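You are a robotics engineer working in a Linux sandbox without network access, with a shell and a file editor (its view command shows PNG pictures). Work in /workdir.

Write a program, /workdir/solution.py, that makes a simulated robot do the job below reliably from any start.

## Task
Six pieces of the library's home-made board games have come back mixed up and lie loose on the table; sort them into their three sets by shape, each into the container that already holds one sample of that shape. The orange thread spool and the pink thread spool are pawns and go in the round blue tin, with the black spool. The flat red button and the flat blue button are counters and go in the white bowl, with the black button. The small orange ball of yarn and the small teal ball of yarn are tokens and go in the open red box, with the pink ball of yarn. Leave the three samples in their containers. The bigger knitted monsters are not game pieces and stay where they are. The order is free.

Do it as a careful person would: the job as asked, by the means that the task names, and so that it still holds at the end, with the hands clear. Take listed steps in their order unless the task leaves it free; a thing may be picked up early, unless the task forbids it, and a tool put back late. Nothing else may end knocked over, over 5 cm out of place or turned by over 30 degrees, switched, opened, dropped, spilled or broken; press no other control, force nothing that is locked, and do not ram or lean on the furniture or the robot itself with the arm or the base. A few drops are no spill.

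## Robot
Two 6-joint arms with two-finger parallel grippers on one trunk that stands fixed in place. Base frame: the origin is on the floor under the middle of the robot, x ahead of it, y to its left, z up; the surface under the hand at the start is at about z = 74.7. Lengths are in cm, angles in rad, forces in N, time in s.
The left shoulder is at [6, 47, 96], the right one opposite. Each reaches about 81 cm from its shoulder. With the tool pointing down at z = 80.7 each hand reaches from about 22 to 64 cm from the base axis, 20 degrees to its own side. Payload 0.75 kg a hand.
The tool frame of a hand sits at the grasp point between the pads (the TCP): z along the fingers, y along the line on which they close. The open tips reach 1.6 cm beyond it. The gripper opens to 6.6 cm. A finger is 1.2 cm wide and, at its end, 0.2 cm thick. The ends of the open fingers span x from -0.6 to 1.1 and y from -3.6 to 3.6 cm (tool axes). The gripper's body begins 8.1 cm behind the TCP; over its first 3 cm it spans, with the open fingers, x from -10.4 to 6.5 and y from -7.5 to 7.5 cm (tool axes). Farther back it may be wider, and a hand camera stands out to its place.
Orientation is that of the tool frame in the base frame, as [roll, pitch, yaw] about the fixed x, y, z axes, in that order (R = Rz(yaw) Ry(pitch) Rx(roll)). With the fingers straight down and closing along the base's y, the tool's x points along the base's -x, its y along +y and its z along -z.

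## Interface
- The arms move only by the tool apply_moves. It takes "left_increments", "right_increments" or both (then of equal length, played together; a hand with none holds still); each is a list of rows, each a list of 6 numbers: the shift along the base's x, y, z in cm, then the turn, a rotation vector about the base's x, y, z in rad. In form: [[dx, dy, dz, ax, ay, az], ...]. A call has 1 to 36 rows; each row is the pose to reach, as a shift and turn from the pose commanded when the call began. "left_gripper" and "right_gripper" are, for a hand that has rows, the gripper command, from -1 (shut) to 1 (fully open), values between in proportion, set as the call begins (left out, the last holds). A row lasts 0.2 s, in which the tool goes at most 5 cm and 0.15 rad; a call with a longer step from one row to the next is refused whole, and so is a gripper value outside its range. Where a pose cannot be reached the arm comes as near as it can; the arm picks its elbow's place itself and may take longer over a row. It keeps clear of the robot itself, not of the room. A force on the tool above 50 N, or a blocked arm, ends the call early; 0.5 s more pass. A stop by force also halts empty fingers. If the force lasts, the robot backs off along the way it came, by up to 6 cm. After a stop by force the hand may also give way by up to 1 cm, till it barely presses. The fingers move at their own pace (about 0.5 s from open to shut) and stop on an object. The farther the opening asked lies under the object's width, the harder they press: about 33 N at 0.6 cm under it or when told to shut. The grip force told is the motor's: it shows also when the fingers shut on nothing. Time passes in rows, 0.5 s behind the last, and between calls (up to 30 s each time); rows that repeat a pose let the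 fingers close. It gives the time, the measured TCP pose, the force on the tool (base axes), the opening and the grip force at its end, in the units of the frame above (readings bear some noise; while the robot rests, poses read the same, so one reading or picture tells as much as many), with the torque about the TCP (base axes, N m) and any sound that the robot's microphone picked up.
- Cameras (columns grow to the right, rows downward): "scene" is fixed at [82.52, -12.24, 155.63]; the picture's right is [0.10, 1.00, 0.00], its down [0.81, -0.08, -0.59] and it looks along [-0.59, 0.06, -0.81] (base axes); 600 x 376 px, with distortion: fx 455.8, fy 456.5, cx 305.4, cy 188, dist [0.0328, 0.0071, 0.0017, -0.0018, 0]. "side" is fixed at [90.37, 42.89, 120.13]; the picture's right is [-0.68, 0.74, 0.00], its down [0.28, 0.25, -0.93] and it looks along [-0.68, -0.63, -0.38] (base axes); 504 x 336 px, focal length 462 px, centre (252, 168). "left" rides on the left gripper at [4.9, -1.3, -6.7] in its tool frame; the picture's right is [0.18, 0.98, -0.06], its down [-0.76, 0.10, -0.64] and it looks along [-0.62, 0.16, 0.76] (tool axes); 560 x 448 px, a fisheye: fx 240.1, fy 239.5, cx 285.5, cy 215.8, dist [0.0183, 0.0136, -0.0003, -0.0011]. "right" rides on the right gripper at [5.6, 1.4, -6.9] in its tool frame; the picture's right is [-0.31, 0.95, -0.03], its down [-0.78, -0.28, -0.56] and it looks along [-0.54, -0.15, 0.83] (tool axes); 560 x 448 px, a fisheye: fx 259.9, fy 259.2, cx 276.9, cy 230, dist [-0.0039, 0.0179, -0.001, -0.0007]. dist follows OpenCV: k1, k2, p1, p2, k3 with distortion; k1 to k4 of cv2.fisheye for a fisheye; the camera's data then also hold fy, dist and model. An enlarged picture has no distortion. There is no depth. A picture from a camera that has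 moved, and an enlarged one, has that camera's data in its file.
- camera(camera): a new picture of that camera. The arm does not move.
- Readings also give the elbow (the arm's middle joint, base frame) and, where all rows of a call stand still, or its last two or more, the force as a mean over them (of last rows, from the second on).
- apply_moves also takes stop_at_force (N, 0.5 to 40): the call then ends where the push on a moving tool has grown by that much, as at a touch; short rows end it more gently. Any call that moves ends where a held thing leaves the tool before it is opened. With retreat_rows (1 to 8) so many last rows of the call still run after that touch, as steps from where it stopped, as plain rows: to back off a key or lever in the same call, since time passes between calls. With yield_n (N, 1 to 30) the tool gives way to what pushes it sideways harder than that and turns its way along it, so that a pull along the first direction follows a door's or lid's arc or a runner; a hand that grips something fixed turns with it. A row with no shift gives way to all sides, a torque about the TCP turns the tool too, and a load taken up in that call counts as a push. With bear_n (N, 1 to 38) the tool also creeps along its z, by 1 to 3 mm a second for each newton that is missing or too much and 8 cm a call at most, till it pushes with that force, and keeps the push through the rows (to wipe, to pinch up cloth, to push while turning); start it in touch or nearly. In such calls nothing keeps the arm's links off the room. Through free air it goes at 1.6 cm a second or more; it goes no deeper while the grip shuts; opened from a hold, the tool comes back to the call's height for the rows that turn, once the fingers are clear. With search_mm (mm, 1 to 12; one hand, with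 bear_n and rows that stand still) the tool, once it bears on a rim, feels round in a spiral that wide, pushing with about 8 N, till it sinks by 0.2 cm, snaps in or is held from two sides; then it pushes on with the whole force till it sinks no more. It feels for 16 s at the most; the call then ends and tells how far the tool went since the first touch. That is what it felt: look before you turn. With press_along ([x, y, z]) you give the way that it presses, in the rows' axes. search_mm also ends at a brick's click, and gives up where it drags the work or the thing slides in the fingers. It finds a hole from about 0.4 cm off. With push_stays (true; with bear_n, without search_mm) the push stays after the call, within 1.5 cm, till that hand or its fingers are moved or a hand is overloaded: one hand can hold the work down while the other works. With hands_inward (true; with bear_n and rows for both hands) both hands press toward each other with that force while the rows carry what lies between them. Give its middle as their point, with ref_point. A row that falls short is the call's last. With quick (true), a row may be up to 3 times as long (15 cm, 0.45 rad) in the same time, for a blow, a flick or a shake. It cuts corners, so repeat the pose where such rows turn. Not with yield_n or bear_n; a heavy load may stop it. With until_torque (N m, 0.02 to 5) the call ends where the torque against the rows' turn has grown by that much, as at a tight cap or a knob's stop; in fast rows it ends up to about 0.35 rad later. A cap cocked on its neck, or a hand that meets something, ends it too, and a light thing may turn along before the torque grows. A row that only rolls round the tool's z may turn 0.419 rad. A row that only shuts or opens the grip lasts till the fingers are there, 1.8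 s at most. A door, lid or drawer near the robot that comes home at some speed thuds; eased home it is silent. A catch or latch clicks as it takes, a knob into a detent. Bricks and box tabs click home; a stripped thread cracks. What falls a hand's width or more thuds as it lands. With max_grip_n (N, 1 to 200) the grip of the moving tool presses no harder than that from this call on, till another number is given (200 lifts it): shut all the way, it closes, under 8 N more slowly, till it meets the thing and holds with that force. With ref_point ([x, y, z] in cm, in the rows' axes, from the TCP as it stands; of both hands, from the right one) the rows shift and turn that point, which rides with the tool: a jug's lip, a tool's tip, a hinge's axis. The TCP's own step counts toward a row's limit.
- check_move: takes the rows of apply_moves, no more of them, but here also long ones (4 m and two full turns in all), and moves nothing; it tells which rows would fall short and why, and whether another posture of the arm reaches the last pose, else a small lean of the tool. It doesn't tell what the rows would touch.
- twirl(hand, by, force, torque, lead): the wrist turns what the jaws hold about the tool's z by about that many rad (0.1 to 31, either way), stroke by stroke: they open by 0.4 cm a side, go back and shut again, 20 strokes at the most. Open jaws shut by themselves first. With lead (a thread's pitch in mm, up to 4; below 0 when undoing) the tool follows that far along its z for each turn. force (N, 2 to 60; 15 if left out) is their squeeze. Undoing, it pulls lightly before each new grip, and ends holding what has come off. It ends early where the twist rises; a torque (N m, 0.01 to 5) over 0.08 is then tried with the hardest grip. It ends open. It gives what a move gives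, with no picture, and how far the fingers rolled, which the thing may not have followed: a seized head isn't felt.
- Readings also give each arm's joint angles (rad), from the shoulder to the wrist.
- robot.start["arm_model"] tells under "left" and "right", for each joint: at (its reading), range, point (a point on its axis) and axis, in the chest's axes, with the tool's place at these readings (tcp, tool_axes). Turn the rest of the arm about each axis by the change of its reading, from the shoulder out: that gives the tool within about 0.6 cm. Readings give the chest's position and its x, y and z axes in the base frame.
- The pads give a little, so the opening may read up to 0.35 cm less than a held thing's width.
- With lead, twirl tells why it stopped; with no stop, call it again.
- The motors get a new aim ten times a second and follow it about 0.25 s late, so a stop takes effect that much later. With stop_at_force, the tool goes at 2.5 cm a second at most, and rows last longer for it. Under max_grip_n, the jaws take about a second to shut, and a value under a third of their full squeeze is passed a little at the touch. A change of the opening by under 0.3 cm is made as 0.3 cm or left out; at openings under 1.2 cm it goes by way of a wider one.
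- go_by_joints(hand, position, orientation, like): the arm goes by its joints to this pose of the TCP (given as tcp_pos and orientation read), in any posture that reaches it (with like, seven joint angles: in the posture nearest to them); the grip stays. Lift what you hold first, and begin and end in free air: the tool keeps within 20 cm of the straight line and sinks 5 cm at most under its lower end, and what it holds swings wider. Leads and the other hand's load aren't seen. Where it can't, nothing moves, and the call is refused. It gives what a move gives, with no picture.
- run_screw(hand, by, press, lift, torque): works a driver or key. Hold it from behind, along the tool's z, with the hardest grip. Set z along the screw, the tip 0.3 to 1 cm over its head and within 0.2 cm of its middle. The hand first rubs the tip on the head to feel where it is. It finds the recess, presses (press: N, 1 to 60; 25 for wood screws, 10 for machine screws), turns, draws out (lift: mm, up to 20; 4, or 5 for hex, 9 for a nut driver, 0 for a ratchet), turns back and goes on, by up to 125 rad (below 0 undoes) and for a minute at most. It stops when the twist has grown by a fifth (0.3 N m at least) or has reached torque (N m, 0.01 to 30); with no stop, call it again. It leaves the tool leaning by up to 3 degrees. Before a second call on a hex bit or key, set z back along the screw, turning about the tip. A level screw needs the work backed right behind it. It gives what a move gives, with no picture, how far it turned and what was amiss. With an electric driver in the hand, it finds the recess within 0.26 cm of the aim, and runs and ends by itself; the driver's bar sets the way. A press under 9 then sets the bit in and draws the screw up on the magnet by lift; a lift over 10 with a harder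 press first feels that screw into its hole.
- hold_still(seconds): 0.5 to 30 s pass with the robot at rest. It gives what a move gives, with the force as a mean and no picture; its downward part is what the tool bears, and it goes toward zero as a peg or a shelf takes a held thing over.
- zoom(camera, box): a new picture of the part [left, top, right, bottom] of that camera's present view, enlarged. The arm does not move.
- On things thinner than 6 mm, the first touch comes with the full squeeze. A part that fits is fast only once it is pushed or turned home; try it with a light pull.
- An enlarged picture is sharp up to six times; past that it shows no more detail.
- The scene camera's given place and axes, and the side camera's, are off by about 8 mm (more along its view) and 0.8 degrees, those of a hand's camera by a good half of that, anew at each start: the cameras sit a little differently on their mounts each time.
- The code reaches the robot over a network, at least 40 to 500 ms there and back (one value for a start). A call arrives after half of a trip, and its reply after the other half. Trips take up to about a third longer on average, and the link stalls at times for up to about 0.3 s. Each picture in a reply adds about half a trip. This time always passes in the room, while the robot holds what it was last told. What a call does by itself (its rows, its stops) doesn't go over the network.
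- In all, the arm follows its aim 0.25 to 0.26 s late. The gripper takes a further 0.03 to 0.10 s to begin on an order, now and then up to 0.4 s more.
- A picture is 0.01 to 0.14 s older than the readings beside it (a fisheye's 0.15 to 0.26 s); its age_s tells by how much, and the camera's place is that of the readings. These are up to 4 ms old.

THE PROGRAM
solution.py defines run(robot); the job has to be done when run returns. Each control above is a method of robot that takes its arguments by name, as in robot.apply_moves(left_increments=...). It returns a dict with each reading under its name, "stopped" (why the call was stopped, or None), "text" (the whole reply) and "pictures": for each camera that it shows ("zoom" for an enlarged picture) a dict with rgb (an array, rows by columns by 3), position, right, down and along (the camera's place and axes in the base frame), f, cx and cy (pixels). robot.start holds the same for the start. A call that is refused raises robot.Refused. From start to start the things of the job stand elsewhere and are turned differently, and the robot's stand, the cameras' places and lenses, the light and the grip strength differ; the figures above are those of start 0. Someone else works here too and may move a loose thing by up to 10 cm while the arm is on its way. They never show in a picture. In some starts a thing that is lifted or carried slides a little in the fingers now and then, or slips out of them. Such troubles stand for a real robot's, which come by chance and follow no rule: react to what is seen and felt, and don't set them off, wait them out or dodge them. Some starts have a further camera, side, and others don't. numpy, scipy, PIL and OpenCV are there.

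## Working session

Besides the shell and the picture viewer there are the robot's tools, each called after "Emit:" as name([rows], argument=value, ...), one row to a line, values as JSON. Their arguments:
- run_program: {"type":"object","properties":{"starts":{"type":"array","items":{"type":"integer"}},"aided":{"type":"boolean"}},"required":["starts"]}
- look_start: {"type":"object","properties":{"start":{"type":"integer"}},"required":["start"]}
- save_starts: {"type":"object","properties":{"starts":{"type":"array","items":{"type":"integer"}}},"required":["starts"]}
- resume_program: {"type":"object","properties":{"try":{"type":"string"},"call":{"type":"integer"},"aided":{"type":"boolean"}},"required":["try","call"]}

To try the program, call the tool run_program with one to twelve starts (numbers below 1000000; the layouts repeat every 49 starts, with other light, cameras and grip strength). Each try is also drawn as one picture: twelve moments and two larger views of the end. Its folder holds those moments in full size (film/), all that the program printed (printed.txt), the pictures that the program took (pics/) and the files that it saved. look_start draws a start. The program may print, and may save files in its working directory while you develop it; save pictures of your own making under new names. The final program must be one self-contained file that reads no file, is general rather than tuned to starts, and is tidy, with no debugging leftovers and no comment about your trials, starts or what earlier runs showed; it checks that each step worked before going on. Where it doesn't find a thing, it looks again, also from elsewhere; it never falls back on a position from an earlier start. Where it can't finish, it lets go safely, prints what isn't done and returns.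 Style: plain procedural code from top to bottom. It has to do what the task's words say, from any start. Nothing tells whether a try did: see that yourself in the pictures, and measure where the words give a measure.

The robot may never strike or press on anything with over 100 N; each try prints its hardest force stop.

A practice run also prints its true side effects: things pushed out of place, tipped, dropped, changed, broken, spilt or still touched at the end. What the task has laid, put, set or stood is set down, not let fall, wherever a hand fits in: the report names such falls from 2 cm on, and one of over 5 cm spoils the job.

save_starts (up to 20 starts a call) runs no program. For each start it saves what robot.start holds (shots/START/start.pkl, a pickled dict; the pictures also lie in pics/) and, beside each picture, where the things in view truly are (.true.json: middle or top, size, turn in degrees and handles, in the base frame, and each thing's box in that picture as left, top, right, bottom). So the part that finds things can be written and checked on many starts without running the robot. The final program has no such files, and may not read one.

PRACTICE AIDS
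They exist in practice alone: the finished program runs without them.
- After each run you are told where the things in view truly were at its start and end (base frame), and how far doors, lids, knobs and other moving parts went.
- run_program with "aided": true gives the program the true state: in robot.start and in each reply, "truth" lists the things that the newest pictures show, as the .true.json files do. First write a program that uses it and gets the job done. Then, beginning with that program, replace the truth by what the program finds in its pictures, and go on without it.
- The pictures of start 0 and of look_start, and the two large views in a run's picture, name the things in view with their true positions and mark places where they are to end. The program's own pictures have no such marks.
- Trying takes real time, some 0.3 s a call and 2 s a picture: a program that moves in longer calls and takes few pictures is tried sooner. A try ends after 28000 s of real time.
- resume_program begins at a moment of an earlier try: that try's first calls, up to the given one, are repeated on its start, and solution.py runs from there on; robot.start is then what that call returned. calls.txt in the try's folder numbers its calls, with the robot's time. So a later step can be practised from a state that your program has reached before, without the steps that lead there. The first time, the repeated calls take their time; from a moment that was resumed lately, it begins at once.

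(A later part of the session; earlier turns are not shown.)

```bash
            return None
        hover = np.append(release["pos"][:2], safe_height(world, arm, release["pos"], release["rot"]) + attempt)
        if not travel(world, arm, hover, release["yaw"], release["lean"]) or not holding(world, arm):
            return None
        view = take_view(world, arm["hand"])
        if not isinstance(goal, str):
            note_pieces(world, view, goal)
            if plan_release(world, arm, plan["piece"], plan["grasp"], goal)["gap"] > release["gap"] - 0.5:
                return release
            goal = free_spot(world, plan["name"], world["arms"])
        else:
            old = world["containers"][goal]
            seen = locate_container(world, goal, [view], old["pos"], 12)
            if not seen:
                locate_container(world, goal, [take_view(world, camera) for camera in world["fixed"]], old["pos"], 14)
            new = world["containers"][goal]
            twist = abs((new["yaw"] - old["yaw"] + np.pi / 4) % (np.pi / 2) - np.pi / 4)
            if (seen or attempt > 1) and flat_distance(new["pos"], old["pos"]) < 1.2 and twist < 0.07:
                return {**release, "pos": release["pos"] + new["pos"] - old["pos"]}
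        release = plan_release(world, arm, plan["piece"], plan["grasp"], goal)
    return None


def set_down(world, plan, release):
    """Lower the held piece, let it go and withdraw. True if it was still held when the jaws opened."""
    arm, pos, rot = plan["arm"], release["pos"], release["rot"]
    kind = container_at(world, pos)
    to_touch = kind in ("tin", None) and release["drop"] < 0.5
    start = pose(world, arm)[0][2] - pos[2]
    for above, tolerance in ((start - 1.0, 0.35), (0.5 * start, 0.3), (0.6 if to_touch else 0.0, 0.25)):
        if not settle(world, arm, pos + above * UP, leaned_into_reach(arm, pos + above * UP, rot), tolerance):
            break
    if not holding(world, arm) or pose(world, arm)[0][2] > pos[2] + 1.8:
        return False
    if to_touch:
        touch_down(world, arm, 1.7)
    set_jaws(world, arm, max(release["width"], jaw_width(world, arm) + 0.7))
    arm["load"] = None
    for above in (3.0, start + 1.5):
        move(world, arm, [(pos + above * UP, leaned_into_reach(arm, pos + above * UP, rot))], step=1.5, rest=2)
    return True


def transfer(world, plan):
    """Pick a piece, bring it to its goal and see where it has ended up."""
    plan = pick(world, plan)
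    if plan is None:
        return
    arm, name = plan["arm"], plan["name"]
    goals = [plan["goal"]] * 2 + [free_spot(world, name, [arm]), plan["piece"]["pos"]]
    for goal in goals:
        release = bring_over(world, {**plan, "goal": goal})
        if release and set_down(world, plan, release):
            place = release["pos"] + release["rot"] @ release["middle"] - UP * release["drop"]
            world["held"], world["pieces"][name] = None, {**plan["piece"], "pos": place}
            if not isinstance(goal, str):
                world["relayed"].add(name)
            set_jaws(world, arm, OPEN)
            if name not in note_pieces(world, take_view(world, arm["hand"]), place, FLOOR.get(container_at(world, place), 0.0)):
                search_piece(world, name, place)
            return
        set_jaws(world, arm, 0.0)
        if not holding(world, arm):
            break
    print(f"The {name} slipped from the fingers; looking for it.")
    world["held"] = arm["load"] = None
    search_piece(world, name, pose(world, arm)[0])


def unsorted(world):
    return [name for name in PIECES if name not in world["pieces"]
            or container_at(world, world["pieces"][name]["pos"]) != HOME[shape_of(name)]]


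def sort_pieces(world):
    """Transfer pieces, the freest first, till all are home or their attempts are used up."""
    attempts = dict.fromkeys(PIECES, 0)
    while True:
        plans = []
        for name in sorted(unsorted(world), key=lambda name: attempts[name] // 3):
            if name in world["pieces"] and attempts[name] < MAX_ATTEMPTS and HOME[shape_of(name)] in world["containers"]:
                plans += filter(None, [plan_piece(world, name)])
                if plans and plans[-1]["grasp"]["gap"] > 1.0 and isinstance(plans[-1]["goal"], str):
                    plans = plans[-1:]
                    break
        if not plans:
            return
        plan = max(plans, key=lambda plan: min(plan["grasp"]["gap"], 1.0))
        attempts[plan["name"]] += 1
        transfer(world, plan)


def run(robot):
    start = robot.start
    world = {"robot": robot, "reading": start, "table": TABLE_GUESS,
             "arms": [make_arm(start, hand) for hand in ("right", "left")],
             "fixed": {camera: np.zeros(6) for camera in ("scene", "side") if camera in start["pictures"]},
             "containers": {}, "pieces": {}, "held": None, "relayed": set()}
    survey(world)
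    for kind in CONTAINERS:
        if kind not in world["containers"]:
            search_container(world, kind)
    for name in PIECES:
        if name not in world["pieces"]:
            search_piece(world, name, world["centre"])
    sort_pieces(world)
    for arm in world["arms"]:
        park(world, arm)
    left = unsorted(world)
    print("Not sorted: " + ", ".join(left) + "." if left else "All six pieces are sorted.")
E
python3 - <<'E'
a=open('/workdir/parts/a_head.py').read()
a=a.replace('TABLE_GUESS = 75.0','FLOOR = {"box": 0.2, "tin": 0.3, "bowl": 0.75}\nTABLE_GUESS = 75.0')
a=a.replace('UP = np.array([0.0, 0.0, 1.0])','''UP = np.array([0.0, 0.0, 1.0])

LEANS = (0.0, 0.12, 0.24, 0.36, 0.48)
GRASP_LEAN = {"spool": 0.48, "ball": 0.48, "button": 0.24}
LEAN_COST = {"spool": 0.3, "ball": 0.5, "button": 1.5}
LEAN_CHANGE = {"spool": 0.0, "ball": 0.5, "button": 0.5}
GRIP_DEPTH = {"spool": 0.7, "ball": 0.75, "button": 0.1}
MAX_SWING = 2.3
MAX_ATTEMPTS = 10''')
open('/workdir/parts/a_head.py','w').write(a)
E
cat > dev/suffix.py <<'E'


# ======== development harness
import pickle as _pk, traceback as _tb, time as _tm
np.set_printoptions(precision=2, suppress=True, linewidth=200)
_N = [0]
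class _Rec:
    def __init__(s, robot): s.r = robot; s.start = robot.start; s.Refused = robot.Refused; s.log = [('start', {}, robot.start)]
    def __getattr__(s, n):
        def f(**k):
            r = getattr(s.r, n)(**k); s.log.append((n, k, r)); _N[0] = len(s.log) - 1
            extra = [l for l in r['text'].split('\n') if n == 'apply_moves' and not l.startswith(('t:', 'left_', 'right_', 'chest', 'left joints', 'right joints'))]
            if extra: print('  #%d !!' % _N[0], ' / '.join(extra)[:260])
            return r
        return f
def _wrap(name, before=None, after=None):
    g = globals(); f = g[name]
    def w(*a, **k):
        if before: print('#%d' % _N[0], name, before(*a, **k))
        r = f(*a, **k)
        if after: print('  #%d' % _N[0], name, after(r, *a, **k))
        return r
    g[name] = w
def _pl(p): return '%s yaw %.2f lean %.2f w %.1f gap %.2f' % (p['pos'], p['yaw'], p['lean'], p['width'], p['gap']) + (' drop %.1f' % p['drop'] if 'drop' in p else '')
def _pc(w, n): p = w['pieces'][n]; return '%s%s%s %.2f' % (n, p['pos'], '' if p['axis'] is None else ' LYING %.2f' % p['axis'], p.get('score', 0))
_wrap('survey', after=lambda r, w: 'table %.2f\n' % w['table'] + '\n'.join('   %s q %s t %s mount %s' % (a['hand'], np.degrees(a['error'][:6]), a['error'][6:], a['mount']['pos'] - a['given mount']['pos']) for a in w['arms']) + '\n   ' + '; '.join(_pc(w, n) for n in w['pieces']))
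_wrap('locate_container', after=lambda r, w, k, *a: '%s %s' % (k, r) + (' {pos} size {size:.2f} yaw {yaw:.2f} score {score:.2f}'.format(**w['containers'][k]) if r else ''))
_wrap('transfer', before=lambda w, p: 't=%.0f %s %s -> %s\n   grasp %s\n   release %s' % (w['reading']['t'], p['arm']['hand'], _pc(w, p['name']), p['goal'], _pl(p['grasp']), _pl(p['release'])))
_wrap('note_pieces', after=lambda r, w, v, c, *a: '; '.join(_pc(w, n) for n in sorted(r, key=lambda n: flat_distance(w['pieces'][n]['pos'], c))[:2]))
_wrap('pick', after=lambda r, w, p: '%s width %.2f at %s' % (r is not None, jaw_width(w, p['arm']), pose(w, p['arm'])[0]))
_wrap('touch_down', after=lambda r, w, a, d: '%s h %.2f F %s' % (r, pose(w, a)[0][2] - w['table'], w['reading'][a['hand'] + '_force']))
_wrap('set_down', after=lambda r, w, p, rel: '%s %s' % (r, _pl(rel)))
_wrap('search_piece', before=lambda w, n, l: '%s %s' % (n, l), after=lambda r, *a: r)
_wrap('search_container', before=lambda w, k: k, after=lambda r, *a: r)
_settle = settle
def settle(w, a, pos, rot, *t):
    n = _N[0]; r = _settle(w, a, pos, rot, *t); p, R = pose(w, a)
    if not r or _N[0] - n > 2: print('  #%d settle' % _N[0], r, _N[0] - n, 'miss', p - pos, np.degrees(Rotation.from_matrix(R @ rot.T).as_rotvec()))
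    return r
_run = run
def run(robot):
    rec = _Rec(robot); t0 = _tm.process_time()
    try: _run(rec)
    except Exception: print(_tb.format_exc())
    print('cpu %.0f' % (_tm.process_time() - t0))
    if not hasattr(robot, 'replay'): _pk.dump(rec.log, open('log.pkl', 'wb'))
E
cat > dev/build.sh <<'E'
cd /workdir; cat parts/*.py > dev/sol.py; cat dev/sol.py dev/suffix.py > dev/soldev.py
if [ "$1" = clean ]; then cp dev/sol.py solution.py; elif [ "$1" = dev ]; then cp dev/soldev.py solution.py; fi
E
sh dev/build.sh dev; python3 -c "import solution"
```

```text
(no output)
```

Emit:
run_program(starts=[0], aided=true)

```text
start 0: the program ran to its end; ended at 869 s after 436 calls; force stops 0; side effects: none; picture: runs/005_start0/film.png
truly, at the start (base frame, cm): thread spool middle [35.0, 6.1, 76.7], turned -78.0 degrees; biscuit tin middle [52.0, 9.4, 78.2], turned -95.0 degrees; thread spool middle [35.8, -24.6, 76.7], turned 43.0 degrees; button middle [38.3, -15.9, 74.8], turned -57.0 degrees; bead bowl middle [52.5, -8.7, 76.8], turned -95.0 degrees; button middle [35.4, 0.8, 74.8], turned 48.0 degrees; yarn oddment middle [34.9, -6.5, 76.1]; gift box middle [49.1, -25.5, 79.4], turned -95.0 degrees; yarn oddment middle [43.7, -6.2, 76.1]; yarn oddment middle [49.1, -25.5, 76.3]; thread spool middle [52.0, 9.4, 77.0], turned -95.0 degrees; eyeless monster topper middle [55.2, -39.0, 76.2], turned -140.0 degrees; button middle [52.5, -8.7, 75.6], turned -95.0 degrees
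truly, at the end (base frame, cm): thread spool middle [55.2, 6.3, 77.0], turned -69.0 degrees; biscuit tin middle [52.0, 9.4, 78.2], turned -95.0 degrees; thread spool middle [48.4, 10.3, 77.0], turned 128.0 degrees; button middle [52.3, -8.9, 76.0], turned -6.0 degrees; bead bowl middle [52.5, -8.7, 76.8], turned -95.0 degrees; button middle [52.8, -8.6, 76.3], turned 35.0 degrees; yarn oddment middle [34.8, -6.8, 76.1]; gift box middle [49.1, -25.5, 79.4], turned -95.0 degrees; yarn oddment middle [43.5, -7.2, 76.1]; eyeless monster topper middle [55.2, -39.0, 76.2], turned -140.0 degrees; yarn oddment middle [49.1, -25.5, 76.3]; knitted square middle [59.1, -52.8, 75.0], its own corners [[55.6, -47.2, 75.1], [55.4, -57.2, 74.9], [62.3, -58.3, 74.9], [62.4, -48.3, 75.0]], 100% lying open; knitted eye middle [56.8, -62.6, 76.1], turned -95.0 degrees; knitted eye middle [56.4, -66.7, 76.0], turned -45.0 degrees; knitted eye middle [60.5, -62.9, 76.1], turned 55.0 degrees; needle ring middle [73.5, 44.3, 89.8], turned to 0.0 degrees (shut 0.0, open 360.0)
truly, parts that move: needle ring turns from 0 (shut) to 360 (open) degrees: 0 at the start, 0 to 0 on the way, 0 at the end; knitting mill crank turns from 0 (shut) to 360 (open) degrees: 0 at the start, 0 to 0 on the way, 0 at the end; row counter button slides from 0 (shut) to 4 (open) mm: -0 at the start, -0 to -0 on the way, -0 at the end; counter reset button slides from 0 (shut) to 4 (open) mm: -0 at the start, -0 to -0 on the way, -0 at the end
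.71 -6.47 75.22]
#345 transfer t=727 right teal ball[43.61 -6.38 76.09] 0.66 -> box
   grasp [43.61 -6.38 75.34] yaw -0.20 lean 0.00 w 5.6 gap 2.48
   release [ 53.36 -25.66  77.06] yaw -0.09 lean 0.24 w 3.9 gap 0.89 drop 1.5
  #349 note_pieces teal ball[43.61 -6.67 76.09] 0.99; orange ball[34.74 -6.48 76.09] 0.97
  #351 note_pieces teal ball[43.63 -6.71 76.09] 0.98; orange ball[34.79 -6.47 76.09] 1.00
  #354 pick False width 5.54 at [43.41 -6.84 75.09]
#354 transfer t=753 right pink spool[ 35.85 -24.65  76.69] 0.92 -> [38.6  -0.1  74.64]
   grasp [ 35.93 -24.63  77.04] yaw 0.26 lean 0.12 w 5.3 gap 3.27
   release [38.64 -0.03 77.44] yaw 1.05 lean 0.12 w 4.9 gap 3.42 drop 0.3
  #358 note_pieces pink spool[ 35.85 -24.4   76.64] 0.80
  #360 note_pieces pink spool[ 35.8  -24.41  76.64] 0.89
  #362 pick True width 2.48 at [ 35.73 -24.38  76.88]
  #366 note_pieces orange ball[34.85 -6.46 76.09] 1.00; teal ball[43.64 -6.94 76.09] 0.96
  #375 touch_down True h 2.18 F [-13.4, -19.0, 5.7]
  #378 set_down True [38.64 -0.03 77.44] yaw 1.05 lean 0.12 w 4.9 gap 3.42 drop 0.3
  #380 note_pieces pink spool[38.83  0.13 76.64] 0.91; orange ball[34.83 -6.46 76.09] 1.00
#380 transfer t=787 left pink spool[38.83  0.13 76.64] 0.91 -> tin
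   grasp [38.83  0.13 76.94] yaw -0.96 lean 0.00 w 5.3 gap 2.50
   release [49.65 12.25 77.69] yaw -0.79 lean 0.00 w 3.9 gap 1.06 drop 0.3
  #385 note_pieces pink spool[38.74  0.23 76.74] 0.80; orange ball[34.88 -6.52 76.09] 1.00
  #387 note_pieces pink spool[38.76  0.25 76.59] 0.93; orange ball[34.78 -6.4  76.09] 0.61
  #390 settle True 3 miss [-0.06 -0.01 -0.18] [ 0.04  0.26 -0.25]
  #391 pick True width 2.47 at [38.74  0.22 76.7 ]
  #395 locate_container tin True [52.05  9.85 74.64] size 8.02 yaw 0.00 score 0.57
  #399 settle True 3 miss [-0.17  0.14 -0.28] [0.16 0.05 0.  ]
  #409 touch_down True h 2.32 F [-1.6, 3.2, 8.3]
  #412 set_down True [48.19 10.89 77.69] yaw -0.26 lean 0.00 w 3.9 gap 1.05 drop 0.3
  #414 note_pieces orange spool[55.26  6.55 77.04] 0.85
#414 search_piece pink spool [48.19 10.89 77.09]
  #417 note_pieces black spool[52.34  9.59 76.59] 0.51; orange spool[55.56  6.38 76.59] 0.87
  #420 note_pieces 
  #423 note_pieces orange spool[55.22  6.57 76.79] 0.92; black spool[52.1   9.91 76.99] 0.66
  #426 note_pieces 
  #429 note_pieces orange ball[34.86 -6.54 76.09] 0.99
  #434 note_pieces teal ball[43.61 -6.87 76.09] 0.99; blue button[53.89 -8.69 74.81] 1.00
  #434 search_piece True
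Not sorted: orange ball, teal ball.
cpu 319
```

```bash
cd /workdir && wc -l parts/*.py dev/suffix.py dev/build.sh && cat parts/a_head.py parts/b_cam.py
```

```text
   92 parts/a_head.py
   98 parts/b_cam.py
  184 parts/c_find.py
  270 parts/d_arm.py
  207 parts/e_look.py
  112 parts/f_plan.py
  155 parts/g_act.py
   46 dev/suffix.py
    2 dev/build.sh
 1166 total
"""Sort six loose game pieces by shape into the containers that hold their samples.

The hand cameras survey the table, which also calibrates the arms. Each piece is then
picked under visual control and set down in its container. A piece that no one arm can
both fetch and deliver is first set down where both arms reach. Units: cm, rad, N.
"""
import cv2
import numpy as np
from scipy import ndimage
from scipy.optimize import least_squares
from scipy.spatial.transform import Rotation

PIECES = ("orange spool", "pink spool", "orange ball", "teal ball", "red button", "blue button")
HOME = {"spool": "tin", "ball": "box", "button": "bowl"}
SAMPLE = {"tin": "black spool", "box": "pink ball", "bowl": "black button"}
RADIUS = {"spool": 1.45, "ball": 1.58, "button": 1.08}
HEIGHT = {"spool": 4.3, "ball": 2.9, "button": 0.35}
THREAD_RADIUS = 1.22
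# Containers: range of the half width, and height over half width.
CONTAINERS = {"box": (5.8, 7.0, 1.48), "tin": (7.0, 8.8, 0.865), "bowl": (4.8, 5.6, 0.815)}
FLOOR = {"box": 0.2, "tin": 0.3, "bowl": 0.75}
TABLE_GUESS = 75.0
# Hue range (degrees) and saturation range, in a picture balanced to TABLE_TINT.
COLOURS = {"red": (-20, 13, 0.47, 1), "pink": (-55, 4, 0.17, 0.62), "orange": (13, 45, 0.55, 1),
           "teal": (145, 202, 0.35, 1), "blue": (204, 248, 0.28, 1)}
TABLE_TINT = np.array([1.12, 1.0, 0.88])

# The hand frame has the tool's axes, and its origin midway between the fingertips.
TIP = np.array([0.35, 0.0, 1.6])
OPEN = 6.6
# Sections of a finger: z, least and greatest x, inner and outer y beyond half the opening.
FINGER = np.array([[0.0, -0.5, 0.5, 0.0, 0.3], [-4.1, -2.05, 1.3, 0.45, 2.35], [-4.9, -2.35, 1.5, 0.5, 2.6],
                   [-6.4, -2.95, 2.6, 0.6, 2.8], [-7.6, -2.3, 1.9, 0.7, 2.8], [-8.8, -2.3, 1.9, 0.7, 2.8]])
UP = np.array([0.0, 0.0, 1.0])

LEANS = (0.0, 0.12, 0.24, 0.36, 0.48)
GRASP_LEAN = {"spool": 0.48, "ball": 0.48, "button": 0.24}
LEAN_COST = {"spool": 0.3, "ball": 0.5, "button": 1.5}
LEAN_CHANGE = {"spool": 0.0, "ball": 0.5, "button": 0.5}
GRIP_DEPTH = {"spool": 0.7, "ball": 0.75, "button": 0.1}
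MAX_SWING = 2.3
MAX_ATTEMPTS = 10


# ---------------------------------------------------------------- geometry

def unit(vector):
    return vector / (np.linalg.norm(vector) + 1e-9)


def heading(angle):
    """Horizontal unit vector(s) at the given angle(s)."""
    return np.stack([np.cos(angle), np.sin(angle), np.zeros_like(angle)], -1)


def circle(count):
    return heading(np.arange(count) * 2 * np.pi / count)


def turn(rotvec):
    return Rotation.from_rotvec(rotvec).as_matrix()


def flat_distance(a, b):
    return np.linalg.norm((np.asarray(a) - b)[..., :2], axis=-1)


def grid(centre, half, step):
    """Square of points around centre, at its height; axis 0 runs along x, axis 1 along y."""
    ticks = np.arange(-round(half / step), round(half / step) + 1) * step
    x, y = np.meshgrid(ticks, ticks, indexing="ij")
    return centre + np.stack([x, y, np.zeros_like(x)], -1)


def shape_of(name):
    return name.split()[1]


def orientation(yaw, lean):
    """Hand with level jaws, its camera away from the heading yaw and its tips leaning toward it."""
    return turn([0, 0, yaw]) @ turn([0, -lean, 0]) @ np.diag([-1.0, 1.0, -1.0])


def finger_points(width, side):
    """Points on the surface of one finger, in the hand frame."""
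    points = []
    for z in np.linspace(0, FINGER[-1, 0], 12):
        low, high, inner, outer = (np.interp(-z, -FINGER[:, 0], column) for column in FINGER.T[1:])
        points += [[x, side * (width / 2 + y), z] for x in (low, 0, high) for y in (inner, outer)]
    return np.array(points)


# ---------------------------------------------------------------- pictures

def project(view, points):
    """Pixels at which base frame points appear."""
    x, y, z = np.moveaxis((points - view["pos"]) @ view["axes"].T, -1, 0)
    k = view["dist"]
    if view["fisheye"]:
        off_axis = np.hypot(x, y) + 1e-9
        angle = np.minimum(np.arctan2(off_axis, z), 1.7)
        scale = angle * np.polyval([k[3], k[2], k[1], k[0], 1], angle ** 2) / off_axis
        u, v = x * scale, y * scale
    else:
        x, y = np.clip([x, y] / np.maximum(z, 0.01), -1.5, 1.5)
        r2 = x * x + y * y
        scale = np.polyval([k[4], k[1], k[0], 1], r2)
        u = x * scale + 2 * k[2] * x * y + k[3] * (r2 + 2 * x * x)
        v = y * scale + 2 * k[3] * x * y + k[2] * (r2 + 2 * y * y)
    return np.stack([u, v], -1) * view["focal"] + view["centre"]


def on_plane(view, pixel, height):
    """Point at the given height that a pixel shows, or None for a ray that hardly descends."""
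    (fx, fy), (cx, cy) = view["focal"], view["centre"]
    matrix = np.array([[fx, 0, cx], [0, fy, cy], [0, 0, 1]])
    undistort = cv2.fisheye.undistortPoints if view["fisheye"] else cv2.undistortPoints
    x, y = undistort(np.array([[pixel]], float), matrix, view["dist"])[0, 0]
    ray = unit(np.array([x, y, 1]) @ view["axes"])
    return view["pos"] + ray * (height - view["pos"][2]) / ray[2] if ray[2] < -0.33 else None


def sample(image, pixels):
    """Values of a float image at a 2-D array of pixels; zero outside it."""
    return cv2.remap(image, pixels.astype(np.float32), None, cv2.INTER_LINEAR)


def make_view(picture):
    return {"rgb": cv2.GaussianBlur(picture["rgb"].astype(np.float32) / 255, (0, 0), 0.7),
            "pos": np.array(picture["position"], float),
            "axes": np.array([picture["right"], picture["down"], picture["along"]], float),
            "focal": np.array([picture["f"], picture.get("fy", picture["f"])]),
            "centre": np.array([picture["cx"], picture["cy"]]) - 0.5,
            "dist": np.array(picture.get("dist", np.zeros(5)), float),
            "fisheye": picture.get("model") == "fisheye"}


def fit_mount(views, mount):
    """Shift a hand camera's place in the hand frame till the fingertips' outline fits its pictures."""
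    brightness = np.log(np.max([view["rgb"].max(2) for view in views], 0) + 0.15)
    lens = {**views[0], **mount}
    cube = np.mgrid[-12:13, -12:13, -12:13].reshape(3, -1).T
    shift = np.zeros(3)
    for spacing, blur in ((0.13, 2.0), (0.025, 0.8)):
        image = cv2.GaussianBlur(brightness, (0, 0), blur)
        shifts = shift + cube * spacing
        contrast = 0
        for side in (-1, 1):
            tip, root = np.array([[[x, side * (lens["width"] / 2 + y), z]
                                   for x, y in ((high, outer), (high, inner), (low, inner))]
                                  for z, low, high, inner, outer in FINGER[:2]])
            halfway = (tip + root) / 2
            for a, b in ((tip[1], tip[2]), (tip[0], halfway[0]), (tip[2], halfway[2])):
                first, last, middle = project(lens, np.array([a, b, halfway.mean(0)]))
                normal = unit((last - first)[::-1] * [1, -1])
                normal *= 1.5 * np.sign(normal @ (first - middle))
                pixels = project(lens, np.linspace(a, b, 10)[1:-1] - shifts[:, None])
                contrast += np.tanh(sample(image, pixels + normal) - sample(image, pixels - normal)).sum(1)
        shift = shifts[np.argmax(contrast)]
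    return {"pos": mount["pos"] + shift, "axes": mount["axes"]}


def mask_view(view, mount=None, held=None):
    """Add to a view where it shows the room ("clear") and a mask for each colour."""
    rows, columns = view["rgb"].shape[:2]
    clear = np.ones((rows, columns), np.uint8)
    if mount:
        y, x = np.indices((rows, columns))
        clear[np.hypot(x - view["centre"][0], y - view["centre"][1]) > 0.475 * columns] = 0
        parts = [finger_points(view["width"], side) for side in (-1, 1)]
        for part in parts + ([] if held is None else [held]):
            outline = cv2.convexHull(project({**view, **mount}, part).astype(np.int32))
            cv2.fillConvexPoly(clear, outline, 0)
    clear = cv2.erode(clear, np.ones((5, 5)), borderValue=0)
    pixels = view["rgb"][clear > 0][::5]
    value = pixels.max(1)
    plain = (value < 0.98) & (pixels.min(1) > 0.55 * value) & (pixels[:, 0] > pixels[:, 2])
    plain &= value > 0.7 * np.percentile(value, 80)
    tint = np.median(pixels[plain], 0) if plain.sum() > 200 else TABLE_TINT
    gain = np.clip(TABLE_TINT * tint.mean() / tint, 0.88, 1.12).astype(np.float32)
    hue, saturation, value = cv2.split(cv2.cvtColor(view["rgb"] * gain, cv2.COLOR_RGB2HSV))
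    hue = (hue + 90) % 360 - 90
    view.update(clear=clear.astype(np.float32), hue=hue, saturation=saturation, value=value)
    for colour, (low, high, pale, strong) in COLOURS.items():
        mask = (hue > low) & (hue <= high) & (saturation > pale) & (saturation <= strong) & (value > 0.07)
        view[colour] = mask.astype(np.float32)
    view["grey"] = ((saturation < 0.13) | ((hue > 180) & (hue < 260) & (saturation < 0.4))).astype(np.float32)
    view["black"] = (value < 0.25).astype(np.float32)
```

```bash
cd /workdir && cat parts/c_find.py
```

```text
# ---------------------------------------------------------------- finding things

def coverage(view, mask, inner, outer):
    """For rows of points, how well the mask fills the inner ones and spares the outer ones."""
    shares = []
    for points in (inner, outer):
        pixels = project(view, points)
        clear = sample(view["clear"], pixels)
        shares.append((sample(mask, pixels) * clear).sum(1) / np.maximum(clear.sum(1), 0.6 * clear.shape[1]))
    return shares[0] - shares[1]


def outline(shape, sight, axis=None):
    """Silhouette of a button, a ball or a lying spool's thread, from its middle."""
    ring = circle(24)
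    if shape == "button":
        return ring * (RADIUS[shape] + 0.03)
    if shape == "ball":
        across = unit(np.cross(sight, UP))
        return RADIUS[shape] * (ring[:, :1] * across + 0.95 * ring[:, 1:2] * np.cross(sight, across))
    square = ring / np.abs(ring).max(1, keepdims=True)
    along = heading(axis)
    return 1.75 * square[:, :1] * along + THREAD_RADIUS * square[:, 1:2] * unit(np.cross(sight, along))


def fit_outline(view, mask, edge, seed, half=0.9):
    """Slide a silhouette about a seed; returns the best place and its score."""
    places = grid(seed, half, half / 8).reshape(-1, 1, 3)
    inner = np.concatenate([edge * 0.88, edge * 0.72, edge[::2] * 0.45])
    scores = coverage(view, mask, places + inner, places + np.concatenate([edge * 1.14, edge * 1.3]))
    weights = np.maximum(scores - scores.max() + 0.08, 0)
    return weights @ places[:, 0] / weights.sum(), scores.max()


def blob_seeds(view, mask, height, radius):
    """Places, at the given height, of blobs of roughly the given radius."""
    _, _, stats, centres = cv2.connectedComponentsWithStats(mask.astype(np.uint8))
    seeds = []
    for area, pixel in zip(stats[1:, cv2.CC_STAT_AREA], centres[1:]):
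        place = on_plane(view, pixel, height) if area > 15 else None
        if place is not None:
            expected = np.pi * (radius * view["focal"][0] / np.linalg.norm(place - view["pos"])) ** 2
            if 0.2 < area / expected < 3:
                seeds.append(place)
    return seeds


def find_blobs(view, name, floor):
    """Sightings of a button, a ball or a lying spool that rests at the given height."""
    colour, shape = name.split()
    mask = cv2.morphologyEx(view[colour], cv2.MORPH_CLOSE, np.ones((3, 3)))
    if shape == "button":
        mask = ndimage.binary_fill_holes(mask).astype(np.float32)
    mask = cv2.morphologyEx(mask, cv2.MORPH_OPEN, np.ones((3, 3)))
    middle = RADIUS[shape] if shape == "spool" else HEIGHT[shape] / 2
    found = []
    for seed in blob_seeds(view, mask, floor + middle, RADIUS[shape]):
        axes = np.arange(12) * np.pi / 12 if shape == "spool" else [None]
        fits = [(*fit_outline(view, mask, outline(shape, unit(seed - view["pos"]), axis), seed), axis)
                for axis in axes]
        place, score, axis = max(fits, key=lambda fit: fit[1])
        found.append({"name": name, "pos": place, "mark": place, "axis": axis, "score": score})
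    return found


def dark_dots(view, centre, half, dot, ring):
    """Round dark spots in the plane of centre that have an even, lighter ring about them."""
    step = dot / 3
    points = grid(centre, half, step)
    pixels = project(view, points)
    value = cv2.GaussianBlur(sample(view["value"], pixels), (0, 0), 1.3)
    size = int(ring / step) + 1
    kernel = cv2.circle(np.zeros((2 * size + 1, 2 * size + 1), np.uint8), (size, size), size, 1)
    darkest, lightest = cv2.erode(value, kernel), cv2.dilate(value, kernel)
    clear = cv2.erode(sample(view["clear"], pixels), kernel) > 0.5
    smooth = cv2.GaussianBlur(value, (0, 0), 1.8)
    lowest = smooth == cv2.erode(smooth, np.ones((7, 7)))
    return points[clear & lowest & (value < 0.85 * darkest) & (darkest > 0.65 * lightest) & (darkest > 0.12)]


def find_standing_spools(view, floor, centre, half):
    """Sightings of upright spools: the hole in the top, with coloured thread under it."""
    found = []
    heights = HEIGHT["spool"] + np.linspace(-0.6, 0.8, 15)
    for hole in dark_dots(view, np.append(centre[:2], floor + HEIGHT["spool"]), half, 0.35, 0.75):
        ray = (hole - view["pos"]) / (view["pos"][2] - hole[2])
        slope = np.hypot(*ray[:2])
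        hidden = 0.55 + 0.3 / max(slope, 0.01)
        if not 0.13 < slope < 2.2:
            continue
        facing = np.arctan2(-ray[1], -ray[0])
        side = THREAD_RADIUS * heading(facing + np.linspace(-0.9, 0.9, 7))
        beside = (RADIUS["spool"] + 0.4) * heading(facing + np.array([-1.5, 1.5]))
        inner, outer, tops = [], [], []
        for height in heights:
            top = view["pos"] + ray * (view["pos"][2] - floor - height)
            depths = np.linspace(hidden, height - 0.55, 6)[:, None, None] * UP
            foot = (side - np.array([height - 0.1, height + 0.2])[:, None, None] * UP).reshape(-1, 3)
            inner.append(top + (side - depths).reshape(-1, 3))
            outer.append(top + np.concatenate([(beside - depths).reshape(-1, 3), foot]))
            tops.append(top)
        flange = np.median(sample(view["saturation"], project(view, hole + 0.85 * circle(12)[None])))
        for colour, (pale, strong) in (("pink", (-1, 0.26)), ("orange", (0.17, 0.6)), ("black", (0.17, 0.6))):
            if pale < flange < strong:
                scores = coverage(view, view[colour], np.array(inner), np.array(outer))
                best = np.argmax(scores - 0.1 * (heights - HEIGHT["spool"]) ** 2)
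                found.append({"name": colour + " spool", "pos": tops[best] - UP * heights[best] / 2,
                              "mark": hole, "axis": None, "score": scores[best]})
    return found


def find_pieces(view, floor, centre, half):
    """All plausible sightings of pieces within half of centre, best first."""
    found = [seen for seen in find_standing_spools(view, floor, centre, half) if seen["score"] > 0.45]
    spools = [project(view, seen["pos"] + np.outer([-1.5, 0, 1.5], UP)) for seen in found]
    blobs = [seen for name in PIECES for seen in find_blobs(view, name, floor)
             if seen["score"] > 0.55 and flat_distance(seen["pos"], centre) < 1.2 * half]
    for seen in sorted(blobs, key=lambda seen: -seen["score"] + 0.08 * (seen["axis"] is not None)):
        pixel = project(view, seen["pos"])
        apart = 1.2 * view["focal"][0] / np.linalg.norm(seen["pos"] - view["pos"])
        if all(np.linalg.norm(taken - pixel, axis=-1).min() > apart for taken in spools):
            spools.append(pixel[None])
            found.append(seen)
    return sorted(found, key=lambda seen: -seen["score"])


def rim(kind, size, yaw):
    """Points of a container's rim from its middle, and their outward directions as angles."""
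    angles = (np.arange(160) + 0.5) * 2 * np.pi / 160
    if kind != "box":
        return size * heading(angles), angles
    normals = np.round(angles / (np.pi / 2)) * np.pi / 2
    return size * heading(angles + yaw) / np.cos(angles - normals)[:, None], normals + yaw


def edge_field(views, points, step):
    """Edges that the views show in a horizontal plane, as strength and doubled direction."""
    field, seen = 0j, 0
    for view in views:
        pixels = project(view, points)
        steep = flat_distance(points, view["pos"]) < 1.8 * (view["pos"][2] - points[0, 0, 2])
        clear = cv2.erode(sample(view["clear"], pixels), np.ones((3, 3))) * steep
        along_x, along_y = np.gradient(np.log(sample(view["rgb"], pixels) + 0.1), step, axis=(0, 1))
        edges = ((along_x + 1j * along_y) ** 2).sum(2)
        field = field + clear * edges / (np.abs(edges) + 0.15)
        seen = seen + clear
    return field, seen


def find_container(views, kind, table, centre, half, step, sizes=None, yaws=None):
    """Best fit of a container's rim, with the right colour inside it, within half of centre."""
    low, high, ratio = CONTAINERS[kind]
    if sizes is None:
        sizes = np.arange(low, high + 0.01, step * 0.7)
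    if yaws is None:
        yaws = np.arange(0, np.pi / 2, step / 5) if kind == "box" else [0.0]
    margin = int(1.45 * high / step) + 2
    inside = (slice(margin, -margin),) * 2
    best = {"score": -1}
    for size in sizes:
        points = grid(np.append(centre[:2], table + size * ratio), half + margin * step, step)
        field, seen = edge_field(views, points, step)
        tinted, shown = 0, 1e-3
        for view in views:
            pixels = project(view, points)
            clear = sample(view["clear"], pixels)
            tinted = tinted + sample(view["red" if kind == "box" else "grey"], pixels) * clear
            shown = shown + clear
        window = (int(1.4 * size / step) | 1,) * 2
        colour = (cv2.blur(tinted, window) / cv2.blur(shown, window))[inside]
        layers = [cv2.GaussianBlur(layer.astype(np.float32), (0, 0), 0.8) for layer in (field.real, field.imag, seen)]
        for yaw in yaws:
            offsets, normals = rim(kind, size, yaw)
            bins = (np.arange(-margin, margin + 2) - 0.5) * step
            sums = [cv2.filter2D(layer, -1, np.histogram2d(*offsets.T[:2], bins, weights=weights)[0])[inside]
                    for layer, weights in zip(layers, (np.cos(2 * normals), np.sin(2 * normals), None))]
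            scores = (sums[0] + sums[1]) / (sums[2] + 0.25 * len(normals)) * np.clip(0.2 + 1.3 * colour, 0, 1)
            cell = np.unravel_index(np.argmax(scores), scores.shape)
            if scores[cell] > best["score"]:
                best = {"kind": kind, "pos": np.append(points[inside][cell][:2], table), "size": size,
                        "height": size * ratio, "yaw": yaw, "score": scores[cell]}
    return best
```

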